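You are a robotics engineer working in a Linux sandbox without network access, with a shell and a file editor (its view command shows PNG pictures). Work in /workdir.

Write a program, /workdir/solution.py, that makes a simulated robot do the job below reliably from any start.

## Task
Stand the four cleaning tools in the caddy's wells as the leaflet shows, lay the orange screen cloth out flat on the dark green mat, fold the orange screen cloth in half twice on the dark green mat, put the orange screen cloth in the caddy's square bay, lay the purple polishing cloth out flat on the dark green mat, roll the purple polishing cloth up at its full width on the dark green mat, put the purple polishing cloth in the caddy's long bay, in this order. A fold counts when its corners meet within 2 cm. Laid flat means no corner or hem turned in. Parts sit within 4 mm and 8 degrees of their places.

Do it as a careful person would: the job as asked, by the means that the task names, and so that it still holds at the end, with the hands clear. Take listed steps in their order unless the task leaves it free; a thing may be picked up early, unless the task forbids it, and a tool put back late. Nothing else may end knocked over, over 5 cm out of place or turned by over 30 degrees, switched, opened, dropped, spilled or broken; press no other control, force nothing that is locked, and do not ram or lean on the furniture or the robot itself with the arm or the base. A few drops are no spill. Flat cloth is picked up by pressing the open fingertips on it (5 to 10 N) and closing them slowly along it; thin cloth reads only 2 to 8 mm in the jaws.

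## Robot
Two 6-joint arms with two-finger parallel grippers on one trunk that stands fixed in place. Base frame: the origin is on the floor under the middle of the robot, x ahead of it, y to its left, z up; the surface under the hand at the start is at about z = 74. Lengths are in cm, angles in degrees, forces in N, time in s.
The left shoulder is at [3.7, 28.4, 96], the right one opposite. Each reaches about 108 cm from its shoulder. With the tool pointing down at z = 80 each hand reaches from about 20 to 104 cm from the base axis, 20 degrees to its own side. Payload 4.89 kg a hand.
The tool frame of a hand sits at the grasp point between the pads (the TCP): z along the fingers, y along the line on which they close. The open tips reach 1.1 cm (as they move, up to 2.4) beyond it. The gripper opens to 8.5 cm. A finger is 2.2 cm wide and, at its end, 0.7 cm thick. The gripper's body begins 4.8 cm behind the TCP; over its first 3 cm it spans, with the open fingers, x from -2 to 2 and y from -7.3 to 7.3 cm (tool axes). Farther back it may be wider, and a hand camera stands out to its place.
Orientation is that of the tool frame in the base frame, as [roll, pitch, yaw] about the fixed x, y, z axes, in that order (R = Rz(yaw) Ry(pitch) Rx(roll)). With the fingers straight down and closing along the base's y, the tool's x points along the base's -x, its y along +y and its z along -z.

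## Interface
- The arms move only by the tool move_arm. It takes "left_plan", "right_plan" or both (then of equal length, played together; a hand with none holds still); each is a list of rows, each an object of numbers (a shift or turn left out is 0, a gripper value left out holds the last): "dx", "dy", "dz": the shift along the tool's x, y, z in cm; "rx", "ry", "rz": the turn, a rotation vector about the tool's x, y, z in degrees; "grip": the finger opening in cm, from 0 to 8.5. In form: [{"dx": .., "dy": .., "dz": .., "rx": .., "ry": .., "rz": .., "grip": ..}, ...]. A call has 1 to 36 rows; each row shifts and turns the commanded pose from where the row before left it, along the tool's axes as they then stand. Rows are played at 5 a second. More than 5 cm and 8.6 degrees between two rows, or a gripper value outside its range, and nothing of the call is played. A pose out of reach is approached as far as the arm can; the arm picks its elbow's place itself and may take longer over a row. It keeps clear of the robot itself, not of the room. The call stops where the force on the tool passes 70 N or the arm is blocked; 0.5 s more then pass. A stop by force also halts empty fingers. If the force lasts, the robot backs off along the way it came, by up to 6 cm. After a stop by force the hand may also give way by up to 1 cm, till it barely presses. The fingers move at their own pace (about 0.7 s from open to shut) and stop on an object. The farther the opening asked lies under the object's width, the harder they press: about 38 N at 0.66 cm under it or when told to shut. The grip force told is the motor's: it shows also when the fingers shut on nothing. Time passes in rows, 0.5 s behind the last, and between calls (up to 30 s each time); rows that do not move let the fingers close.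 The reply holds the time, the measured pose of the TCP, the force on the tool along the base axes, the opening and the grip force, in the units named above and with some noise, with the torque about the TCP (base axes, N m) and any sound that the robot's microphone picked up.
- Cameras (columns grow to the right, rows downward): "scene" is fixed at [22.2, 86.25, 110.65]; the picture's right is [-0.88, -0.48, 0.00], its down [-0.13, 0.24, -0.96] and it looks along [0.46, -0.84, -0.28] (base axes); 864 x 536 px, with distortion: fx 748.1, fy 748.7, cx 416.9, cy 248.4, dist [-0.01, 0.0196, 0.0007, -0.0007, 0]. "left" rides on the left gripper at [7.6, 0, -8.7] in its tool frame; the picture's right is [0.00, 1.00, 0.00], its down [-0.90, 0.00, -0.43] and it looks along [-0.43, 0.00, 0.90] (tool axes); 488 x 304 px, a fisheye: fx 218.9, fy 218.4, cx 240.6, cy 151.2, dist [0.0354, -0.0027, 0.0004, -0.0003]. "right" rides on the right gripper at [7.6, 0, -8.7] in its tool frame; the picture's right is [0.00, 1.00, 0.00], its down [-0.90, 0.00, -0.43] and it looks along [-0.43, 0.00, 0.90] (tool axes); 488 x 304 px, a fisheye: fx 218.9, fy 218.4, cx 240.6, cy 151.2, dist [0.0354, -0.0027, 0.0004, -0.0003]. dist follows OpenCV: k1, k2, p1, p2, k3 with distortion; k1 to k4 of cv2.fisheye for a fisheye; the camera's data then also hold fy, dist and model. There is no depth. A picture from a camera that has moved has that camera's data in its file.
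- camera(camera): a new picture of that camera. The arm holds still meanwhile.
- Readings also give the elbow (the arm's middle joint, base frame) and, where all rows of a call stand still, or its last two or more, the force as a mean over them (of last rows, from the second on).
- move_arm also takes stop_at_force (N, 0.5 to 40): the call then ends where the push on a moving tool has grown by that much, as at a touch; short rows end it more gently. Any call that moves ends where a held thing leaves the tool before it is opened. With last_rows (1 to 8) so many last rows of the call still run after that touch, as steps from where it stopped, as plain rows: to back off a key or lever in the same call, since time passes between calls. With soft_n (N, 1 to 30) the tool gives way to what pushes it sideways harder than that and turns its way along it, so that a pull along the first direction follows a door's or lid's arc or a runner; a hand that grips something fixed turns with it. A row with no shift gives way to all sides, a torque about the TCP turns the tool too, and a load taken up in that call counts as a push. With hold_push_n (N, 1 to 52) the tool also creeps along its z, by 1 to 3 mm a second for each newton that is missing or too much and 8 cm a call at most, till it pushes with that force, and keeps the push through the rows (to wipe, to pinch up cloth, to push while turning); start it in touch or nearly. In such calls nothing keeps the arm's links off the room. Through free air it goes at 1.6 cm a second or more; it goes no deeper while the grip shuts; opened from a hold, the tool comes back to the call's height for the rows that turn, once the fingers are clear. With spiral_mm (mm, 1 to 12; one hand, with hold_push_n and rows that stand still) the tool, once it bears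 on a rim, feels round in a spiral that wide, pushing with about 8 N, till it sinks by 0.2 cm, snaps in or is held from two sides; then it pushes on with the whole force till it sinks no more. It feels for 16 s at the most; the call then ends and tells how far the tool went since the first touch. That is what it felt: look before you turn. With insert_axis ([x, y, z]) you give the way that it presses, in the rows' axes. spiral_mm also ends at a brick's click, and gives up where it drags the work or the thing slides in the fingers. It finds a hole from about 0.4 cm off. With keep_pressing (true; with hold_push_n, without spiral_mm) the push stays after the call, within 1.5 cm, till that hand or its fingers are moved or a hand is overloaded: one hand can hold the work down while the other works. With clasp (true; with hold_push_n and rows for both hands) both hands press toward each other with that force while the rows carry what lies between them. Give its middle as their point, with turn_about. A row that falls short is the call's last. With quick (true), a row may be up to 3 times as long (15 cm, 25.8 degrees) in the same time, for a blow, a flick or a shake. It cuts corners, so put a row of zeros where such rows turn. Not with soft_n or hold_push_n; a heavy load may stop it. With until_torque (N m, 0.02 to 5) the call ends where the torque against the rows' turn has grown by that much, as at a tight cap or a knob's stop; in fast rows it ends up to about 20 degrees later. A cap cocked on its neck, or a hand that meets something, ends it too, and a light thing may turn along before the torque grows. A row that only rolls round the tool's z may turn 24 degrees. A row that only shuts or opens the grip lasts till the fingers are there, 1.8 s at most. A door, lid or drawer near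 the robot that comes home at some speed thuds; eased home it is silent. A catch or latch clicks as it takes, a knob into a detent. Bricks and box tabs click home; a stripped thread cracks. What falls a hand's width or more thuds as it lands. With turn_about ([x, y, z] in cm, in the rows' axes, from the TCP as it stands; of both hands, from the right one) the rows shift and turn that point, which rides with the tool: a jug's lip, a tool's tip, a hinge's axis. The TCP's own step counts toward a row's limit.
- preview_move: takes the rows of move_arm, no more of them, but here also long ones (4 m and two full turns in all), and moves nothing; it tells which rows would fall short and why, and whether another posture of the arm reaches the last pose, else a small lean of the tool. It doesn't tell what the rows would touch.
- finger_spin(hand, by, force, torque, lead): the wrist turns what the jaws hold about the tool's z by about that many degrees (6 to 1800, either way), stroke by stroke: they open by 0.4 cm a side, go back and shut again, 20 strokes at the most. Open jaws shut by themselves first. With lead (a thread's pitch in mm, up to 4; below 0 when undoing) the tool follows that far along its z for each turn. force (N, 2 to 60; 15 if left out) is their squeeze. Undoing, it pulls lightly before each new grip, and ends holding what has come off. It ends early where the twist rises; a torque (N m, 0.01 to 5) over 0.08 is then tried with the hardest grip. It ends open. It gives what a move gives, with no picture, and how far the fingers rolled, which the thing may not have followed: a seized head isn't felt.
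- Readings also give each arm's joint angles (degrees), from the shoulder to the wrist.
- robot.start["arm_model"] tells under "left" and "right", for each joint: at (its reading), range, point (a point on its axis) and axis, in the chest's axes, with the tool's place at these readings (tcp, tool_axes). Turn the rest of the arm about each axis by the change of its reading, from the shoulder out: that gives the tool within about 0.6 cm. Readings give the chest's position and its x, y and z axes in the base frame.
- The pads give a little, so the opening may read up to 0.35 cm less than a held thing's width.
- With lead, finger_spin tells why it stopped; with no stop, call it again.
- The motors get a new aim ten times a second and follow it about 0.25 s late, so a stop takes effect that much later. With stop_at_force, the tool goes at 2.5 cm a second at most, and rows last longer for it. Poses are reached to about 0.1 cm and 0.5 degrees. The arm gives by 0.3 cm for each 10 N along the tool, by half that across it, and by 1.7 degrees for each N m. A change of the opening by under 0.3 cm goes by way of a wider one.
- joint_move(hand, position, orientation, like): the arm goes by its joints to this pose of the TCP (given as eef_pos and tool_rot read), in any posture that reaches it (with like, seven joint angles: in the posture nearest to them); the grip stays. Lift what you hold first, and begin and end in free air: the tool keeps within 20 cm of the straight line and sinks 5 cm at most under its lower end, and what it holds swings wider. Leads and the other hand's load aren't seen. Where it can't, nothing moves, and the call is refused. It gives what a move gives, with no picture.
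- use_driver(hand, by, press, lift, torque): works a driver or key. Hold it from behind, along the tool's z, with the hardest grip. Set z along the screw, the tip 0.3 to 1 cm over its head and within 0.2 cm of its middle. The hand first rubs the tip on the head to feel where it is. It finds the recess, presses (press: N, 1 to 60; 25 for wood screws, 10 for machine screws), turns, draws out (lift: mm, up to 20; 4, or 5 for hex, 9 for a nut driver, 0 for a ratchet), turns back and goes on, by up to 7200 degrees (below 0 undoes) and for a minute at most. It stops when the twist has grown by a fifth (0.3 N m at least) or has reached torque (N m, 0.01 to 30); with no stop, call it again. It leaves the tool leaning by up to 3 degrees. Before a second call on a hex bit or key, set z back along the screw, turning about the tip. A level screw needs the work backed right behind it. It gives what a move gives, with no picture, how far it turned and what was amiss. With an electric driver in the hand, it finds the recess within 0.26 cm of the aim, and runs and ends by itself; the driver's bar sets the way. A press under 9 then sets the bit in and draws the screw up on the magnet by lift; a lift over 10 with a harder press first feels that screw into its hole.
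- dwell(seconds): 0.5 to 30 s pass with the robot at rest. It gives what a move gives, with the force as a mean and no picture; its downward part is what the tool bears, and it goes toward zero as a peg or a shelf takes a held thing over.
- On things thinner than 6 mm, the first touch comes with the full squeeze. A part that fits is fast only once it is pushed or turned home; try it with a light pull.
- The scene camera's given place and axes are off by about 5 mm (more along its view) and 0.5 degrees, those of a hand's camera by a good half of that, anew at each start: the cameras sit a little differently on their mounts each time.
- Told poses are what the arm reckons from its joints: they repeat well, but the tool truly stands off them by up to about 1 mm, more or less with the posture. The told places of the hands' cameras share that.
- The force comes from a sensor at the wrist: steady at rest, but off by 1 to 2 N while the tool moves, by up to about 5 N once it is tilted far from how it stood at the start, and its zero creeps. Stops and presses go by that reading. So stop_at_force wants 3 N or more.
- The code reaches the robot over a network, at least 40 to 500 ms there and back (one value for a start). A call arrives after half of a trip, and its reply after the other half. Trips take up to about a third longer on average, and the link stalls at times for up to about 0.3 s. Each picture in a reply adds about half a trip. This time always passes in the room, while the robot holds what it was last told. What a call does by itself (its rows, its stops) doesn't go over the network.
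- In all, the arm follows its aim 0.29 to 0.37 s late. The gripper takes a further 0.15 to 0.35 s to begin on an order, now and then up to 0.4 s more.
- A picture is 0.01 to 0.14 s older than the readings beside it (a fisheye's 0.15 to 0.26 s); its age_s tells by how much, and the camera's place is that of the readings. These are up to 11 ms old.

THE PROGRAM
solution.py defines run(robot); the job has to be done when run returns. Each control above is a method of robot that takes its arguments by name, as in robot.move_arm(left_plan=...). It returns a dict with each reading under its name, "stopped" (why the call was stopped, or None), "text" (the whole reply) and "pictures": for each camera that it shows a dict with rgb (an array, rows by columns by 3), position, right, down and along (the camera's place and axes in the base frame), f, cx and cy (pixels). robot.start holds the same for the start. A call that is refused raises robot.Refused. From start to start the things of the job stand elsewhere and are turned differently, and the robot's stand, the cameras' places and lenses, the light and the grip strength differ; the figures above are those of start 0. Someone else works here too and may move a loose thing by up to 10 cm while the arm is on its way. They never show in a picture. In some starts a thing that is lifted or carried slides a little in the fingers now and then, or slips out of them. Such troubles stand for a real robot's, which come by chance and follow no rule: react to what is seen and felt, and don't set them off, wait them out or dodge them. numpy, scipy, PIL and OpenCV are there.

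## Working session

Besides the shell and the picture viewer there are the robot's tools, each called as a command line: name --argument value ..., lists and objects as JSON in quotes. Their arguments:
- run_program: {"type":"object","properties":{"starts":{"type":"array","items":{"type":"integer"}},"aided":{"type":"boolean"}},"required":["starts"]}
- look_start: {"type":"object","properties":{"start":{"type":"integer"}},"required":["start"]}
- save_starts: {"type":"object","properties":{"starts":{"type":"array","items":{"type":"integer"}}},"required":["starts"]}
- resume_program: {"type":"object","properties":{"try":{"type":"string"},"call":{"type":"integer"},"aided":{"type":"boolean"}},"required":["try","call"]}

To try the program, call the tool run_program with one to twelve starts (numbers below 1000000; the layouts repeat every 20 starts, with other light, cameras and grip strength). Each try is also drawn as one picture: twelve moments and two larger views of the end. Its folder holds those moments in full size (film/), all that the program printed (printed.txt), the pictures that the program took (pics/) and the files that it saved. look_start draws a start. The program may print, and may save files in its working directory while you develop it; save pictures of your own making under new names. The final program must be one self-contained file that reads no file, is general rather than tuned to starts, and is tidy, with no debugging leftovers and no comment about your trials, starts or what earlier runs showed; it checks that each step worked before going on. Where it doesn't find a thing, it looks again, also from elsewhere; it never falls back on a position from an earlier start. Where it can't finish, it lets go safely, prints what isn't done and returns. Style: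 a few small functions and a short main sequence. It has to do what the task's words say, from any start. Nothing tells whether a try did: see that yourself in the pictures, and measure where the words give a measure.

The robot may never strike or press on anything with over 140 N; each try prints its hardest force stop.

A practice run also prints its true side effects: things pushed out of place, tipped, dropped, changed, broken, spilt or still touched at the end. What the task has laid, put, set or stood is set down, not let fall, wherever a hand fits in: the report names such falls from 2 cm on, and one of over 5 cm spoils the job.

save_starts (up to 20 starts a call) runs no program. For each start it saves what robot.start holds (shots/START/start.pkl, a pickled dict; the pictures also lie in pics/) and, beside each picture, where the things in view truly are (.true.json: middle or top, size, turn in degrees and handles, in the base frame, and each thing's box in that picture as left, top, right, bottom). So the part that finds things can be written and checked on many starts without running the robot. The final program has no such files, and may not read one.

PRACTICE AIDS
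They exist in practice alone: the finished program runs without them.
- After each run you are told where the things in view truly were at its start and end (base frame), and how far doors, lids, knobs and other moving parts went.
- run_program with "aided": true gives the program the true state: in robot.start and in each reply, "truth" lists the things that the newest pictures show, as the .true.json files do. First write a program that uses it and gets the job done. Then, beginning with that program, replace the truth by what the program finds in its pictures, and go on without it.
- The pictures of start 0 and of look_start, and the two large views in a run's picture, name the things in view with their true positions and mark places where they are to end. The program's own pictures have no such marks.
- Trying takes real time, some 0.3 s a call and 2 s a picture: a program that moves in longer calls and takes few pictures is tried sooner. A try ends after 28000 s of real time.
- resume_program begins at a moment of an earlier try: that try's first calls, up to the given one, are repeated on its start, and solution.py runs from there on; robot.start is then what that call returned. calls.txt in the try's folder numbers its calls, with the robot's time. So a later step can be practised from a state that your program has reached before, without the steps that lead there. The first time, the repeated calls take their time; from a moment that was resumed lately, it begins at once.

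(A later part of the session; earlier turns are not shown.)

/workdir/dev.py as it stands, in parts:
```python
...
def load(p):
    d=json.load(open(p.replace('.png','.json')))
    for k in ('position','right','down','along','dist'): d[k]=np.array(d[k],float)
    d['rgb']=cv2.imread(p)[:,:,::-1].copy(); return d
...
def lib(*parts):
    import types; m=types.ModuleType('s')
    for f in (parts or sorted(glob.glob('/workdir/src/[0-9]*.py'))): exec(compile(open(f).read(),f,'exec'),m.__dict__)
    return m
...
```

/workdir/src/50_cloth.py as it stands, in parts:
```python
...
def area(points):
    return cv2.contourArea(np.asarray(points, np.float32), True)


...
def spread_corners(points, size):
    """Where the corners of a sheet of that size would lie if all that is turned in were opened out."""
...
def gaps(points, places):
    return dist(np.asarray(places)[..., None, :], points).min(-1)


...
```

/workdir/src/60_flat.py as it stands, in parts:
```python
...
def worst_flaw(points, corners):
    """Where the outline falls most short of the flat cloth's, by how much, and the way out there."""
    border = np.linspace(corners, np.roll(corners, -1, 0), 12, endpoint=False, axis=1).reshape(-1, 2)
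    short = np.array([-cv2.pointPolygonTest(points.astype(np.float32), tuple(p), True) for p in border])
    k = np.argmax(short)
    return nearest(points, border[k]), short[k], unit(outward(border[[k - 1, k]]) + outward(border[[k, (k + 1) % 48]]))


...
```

View /workdir/v/a.png

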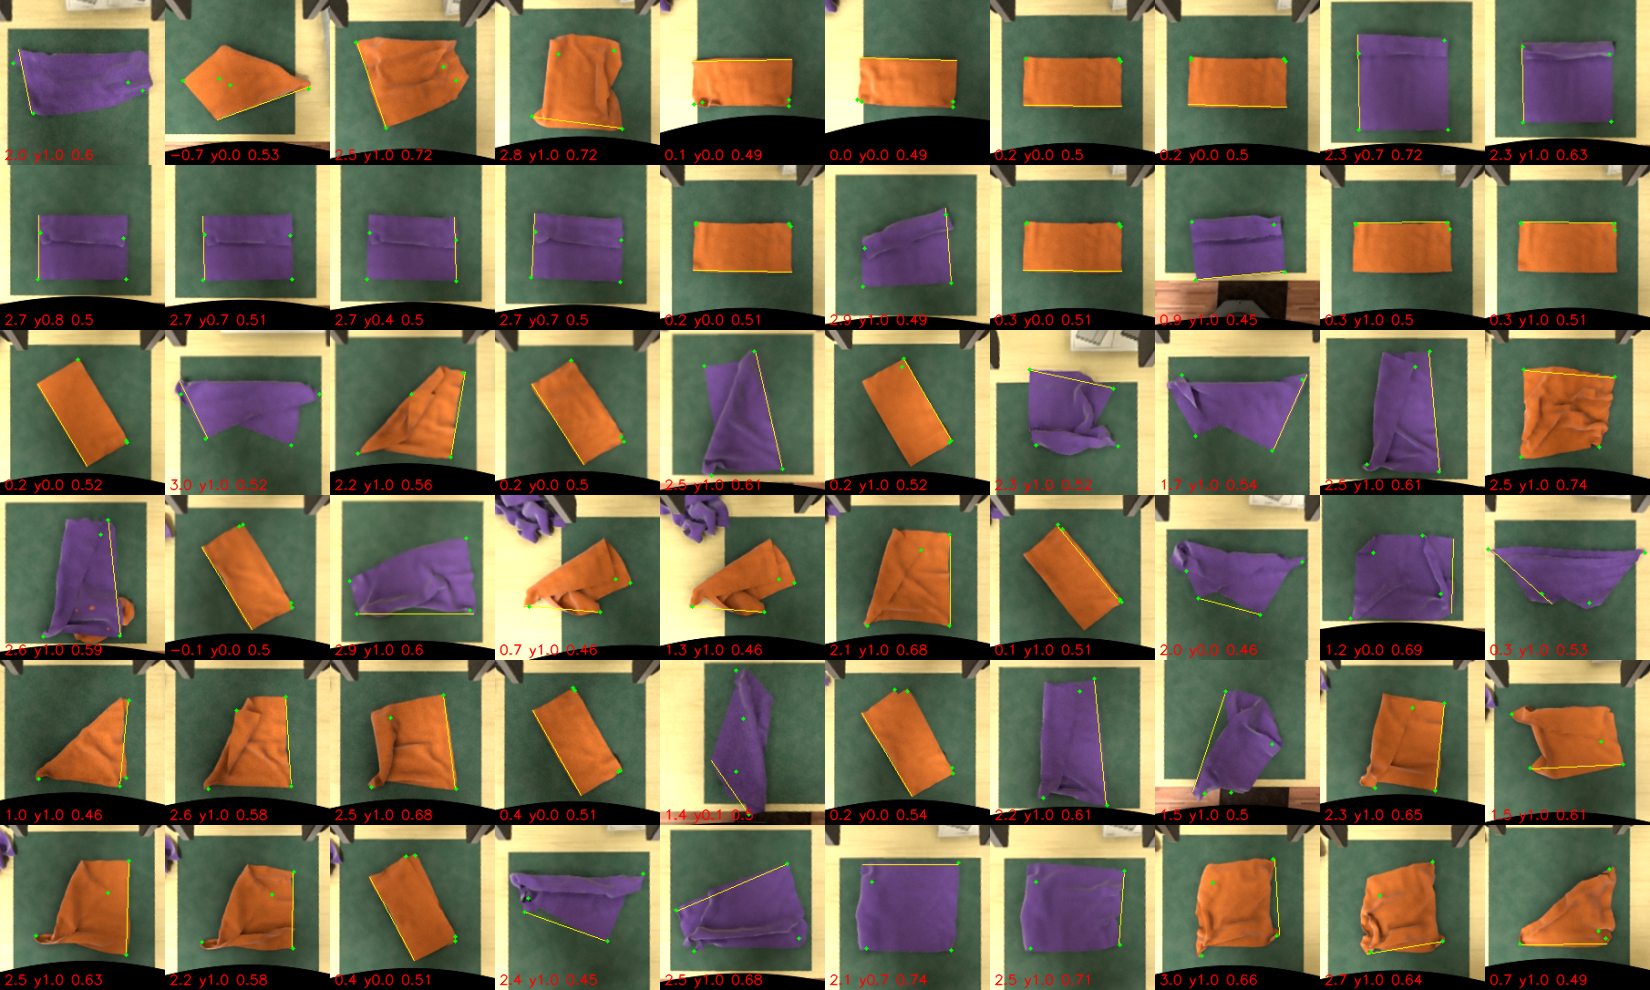

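```bash
cd /workdir && cat > fl.py <<'E'
from dev import *
S=lib(); D=[d for d in pickle.load(open('v/ds.pkl','rb')) if d['open']>.9 and not d['held']]
dist,unit,turned,bearing,wrap,STEP=S.dist,S.unit,S.turned,S.bearing,S.wrap,S.STEP
def sharp(P,C):
    out=[]
    for c in C:
        k=np.argmin(dist(P,c)); R=np.roll(P,-k,0)
        legs=[R[12:32],R[-32:-12]]; N=np.array([turned(unit(l[-4:].mean(0)-l[:4].mean(0)),90) for l in legs])
        out.append(np.linalg.lstsq(N,[n@l.mean(0) for n,l in zip(N,legs)],rcond=None)[0])
    return np.array(out)
R=[]
for d in D:
    size=(S.ORANGE if d['c']=='o' else S.PURPLE).size; P=d['P']; C=S.spread_corners(P,size); _,short,_=S.worst_flaw(P,C); Q=sharp(P,C)
    K=d['K']; sides=np.sort(dist(K,np.roll(K,1,0))); lack=(np.sort(size*2)-sides).max()
    q=np.sort(dist(Q,np.roll(Q,1,0))); 
    R.append((d['c']=='p',short,S.gaps(P,Q).max(),(np.sort(size*2)-q).max(),S.area(P)/np.prod(size),lack,S.gaps(K[:,:2],Q).max(),K[:,2].max()-74,d['top'],d['open']))
R=np.array(R); R=R[R[:,1]<1.8]; R=np.unique(R.round(1),axis=0); R=R[np.argsort(R[:,2])]
print('P short blunt qlack share | lack Kgap Kz top open'); 
for r in R: print(*r)
E
python3 fl.py | pr -2 -t -w 110
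```

```text
P short blunt qlack share | lack Kgap Kz top open      0.0 0.5 0.7 0.4 1.0 0.6 0.6 0.4 1.0 1.0
0.0 0.9 0.4 1.3 1.0 0.7 1.0 0.7 1.3 1.0		       1.0 1.7 0.7 1.6 1.0 1.3 0.9 1.3 1.3 1.0
0.0 1.1 0.4 0.8 1.0 1.4 1.2 1.8 1.8 0.9		       0.0 0.7 0.7 0.3 1.0 1.0 0.5 0.6 1.1 1.0
0.0 1.7 0.4 1.0 1.0 2.9 1.3 2.0 2.0 1.0		       1.0 1.0 0.8 0.8 1.0 1.8 1.3 1.4 1.4 1.0
0.0 0.8 0.5 0.3 1.0 0.4 0.2 0.4 0.8 1.0		       0.0 0.8 0.8 0.7 1.0 1.4 0.9 1.0 1.4 1.0
0.0 1.0 0.5 1.9 1.0 1.6 0.6 0.9 1.4 0.9		       0.0 1.0 0.8 0.7 1.0 1.9 0.8 0.2 1.7 1.0
0.0 1.1 0.5 0.8 1.0 0.7 0.6 0.1 1.2 0.9		       1.0 0.2 0.8 -0.0 1.0 0.2 1.1 1.1 1.1 1.0
0.0 1.1 0.5 0.3 1.0 0.7 0.4 0.6 1.4 1.0		       1.0 0.6 0.8 -0.1 1.0 0.8 1.3 1.4 1.4 1.0
0.0 0.5 0.5 0.6 1.0 0.8 0.6 0.5 1.0 1.0		       1.0 0.8 0.9 0.6 1.0 0.5 0.4 0.5 1.0 1.0
0.0 1.3 0.5 1.2 1.0 1.8 1.2 0.3 1.9 1.0		       0.0 0.9 0.9 0.2 1.0 1.1 1.4 1.8 1.8 1.0
1.0 0.3 0.5 0.1 1.0 0.4 0.9 1.2 1.2 1.0		       1.0 1.3 1.0 0.8 1.0 0.9 0.4 0.5 1.1 1.0
1.0 0.2 0.5 -0.2 1.0 0.4 0.8 1.1 1.1 1.0	       0.0 1.5 1.0 0.5 1.0 2.0 1.7 1.0 1.0 1.0
0.0 0.6 0.5 0.0 1.0 0.4 0.5 0.8 0.8 1.0		       1.0 1.5 1.0 1.7 1.0 1.4 0.6 0.7 1.4 1.0
0.0 0.8 0.6 0.7 1.0 1.4 0.9 0.7 1.0 1.0		       0.0 1.3 1.1 0.4 1.0 1.8 1.9 1.0 1.0 1.0
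0.0 0.8 0.6 0.2 1.0 0.9 0.9 1.1 1.7 1.0		       0.0 1.5 1.1 0.9 1.0 1.7 1.8 0.9 1.6 1.0
0.0 0.8 0.6 0.1 1.0 1.2 1.0 1.4 1.4 1.0		       0.0 1.4 1.1 0.8 1.0 2.6 2.1 0.3 2.3 1.0
0.0 1.1 0.6 1.2 1.0 2.3 1.8 2.4 2.4 0.9		       0.0 1.0 1.1 0.2 1.0 1.6 2.3 2.5 2.5 1.0
0.0 1.1 0.6 1.0 1.0 2.2 1.4 0.2 1.1 1.0		       0.0 0.7 1.1 0.3 1.0 1.3 1.1 1.7 1.7 1.0
1.0 0.4 0.6 -0.0 1.0 0.2 0.5 0.1 0.7 1.0	       1.0 1.7 1.2 1.2 1.0 2.9 2.3 1.4 1.5 1.0
1.0 0.4 0.6 -0.2 1.0 -0.0 0.5 0.1 0.8 1.0	       0.0 1.5 1.2 0.9 1.0 1.7 1.9 0.9 1.6 1.0
1.0 0.4 0.6 -0.1 1.0 0.2 0.6 0.1 0.7 1.0	       0.0 1.6 1.2 0.6 1.0 1.5 2.2 0.5 1.0 1.0
1.0 0.7 0.6 1.0 1.0 0.6 0.6 0.2 0.9 1.0		       1.0 1.6 1.3 0.6 1.0 1.5 0.8 0.6 1.2 1.0
1.0 1.1 0.6 0.7 1.0 0.5 0.8 0.3 1.2 1.0		       1.0 1.4 1.3 0.8 1.0 1.3 0.7 0.6 1.1 0.9
1.0 1.1 0.6 0.8 1.0 0.8 0.6 0.7 1.0 1.0		       1.0 1.1 1.3 0.1 1.0 1.4 1.4 1.4 1.4 1.0
1.0 1.2 0.6 1.3 1.0 0.6 0.6 0.1 1.1 1.0		       1.0 1.8 1.3 2.6 1.0 2.7 2.6 3.0 3.8 0.9
1.0 0.4 0.6 0.0 1.0 0.2 0.6 0.1 0.7 1.0		       0.0 1.6 1.3 0.8 1.0 2.2 2.5 0.3 1.2 1.0
0.0 0.6 0.6 0.8 1.0 2.0 1.4 0.3 1.1 1.0		       1.0 1.1 1.4 0.3 1.0 1.4 0.9 0.7 1.3 1.0
0.0 0.5 0.6 0.4 1.0 0.6 0.6 0.4 1.0 1.0		       0.0 1.7 1.4 0.4 1.0 1.8 2.4 0.1 1.1 1.0
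0.0 0.4 0.6 0.1 1.0 0.8 1.2 1.9 1.9 1.0		       1.0 1.2 1.4 0.6 1.0 2.1 2.1 1.1 1.2 1.0
1.0 0.6 0.6 0.0 1.0 0.9 1.2 1.4 1.4 1.0		       0.0 1.2 1.5 0.6 1.0 2.0 2.4 0.1 1.3 1.0
1.0 1.7 0.6 3.0 1.0 2.8 0.8 1.3 1.8 0.9		       1.0 1.6 1.5 1.2 1.0 2.7 2.2 1.0 1.3 0.9
0.0 1.2 0.7 1.0 1.0 2.3 1.4 0.1 1.0 1.0		       0.0 1.3 1.5 0.0 1.0 1.6 2.8 2.0 2.0 1.0
0.0 1.3 0.7 1.2 1.0 1.2 0.9 1.0 1.7 1.0		       1.0 1.3 1.5 0.3 1.0 1.6 2.3 1.0 1.0 1.0
0.0 1.7 0.7 5.1 0.9 2.8 3.3 0.9 1.9 0.9		       0.0 1.3 1.6 0.0 1.0 2.0 2.7 2.5 2.5 1.0
1.0 1.3 0.7 2.3 1.0 1.9 0.4 0.1 1.7 1.0		       1.0 1.2 1.8 0.5 1.0 2.5 2.6 1.1 1.1 1.0
0.0 1.1 0.7 0.1 1.0 1.5 1.0 1.5 1.5 1.0		       1.0 1.6 1.8 0.4 1.0 2.7 2.6 1.1 1.2 1.0
```

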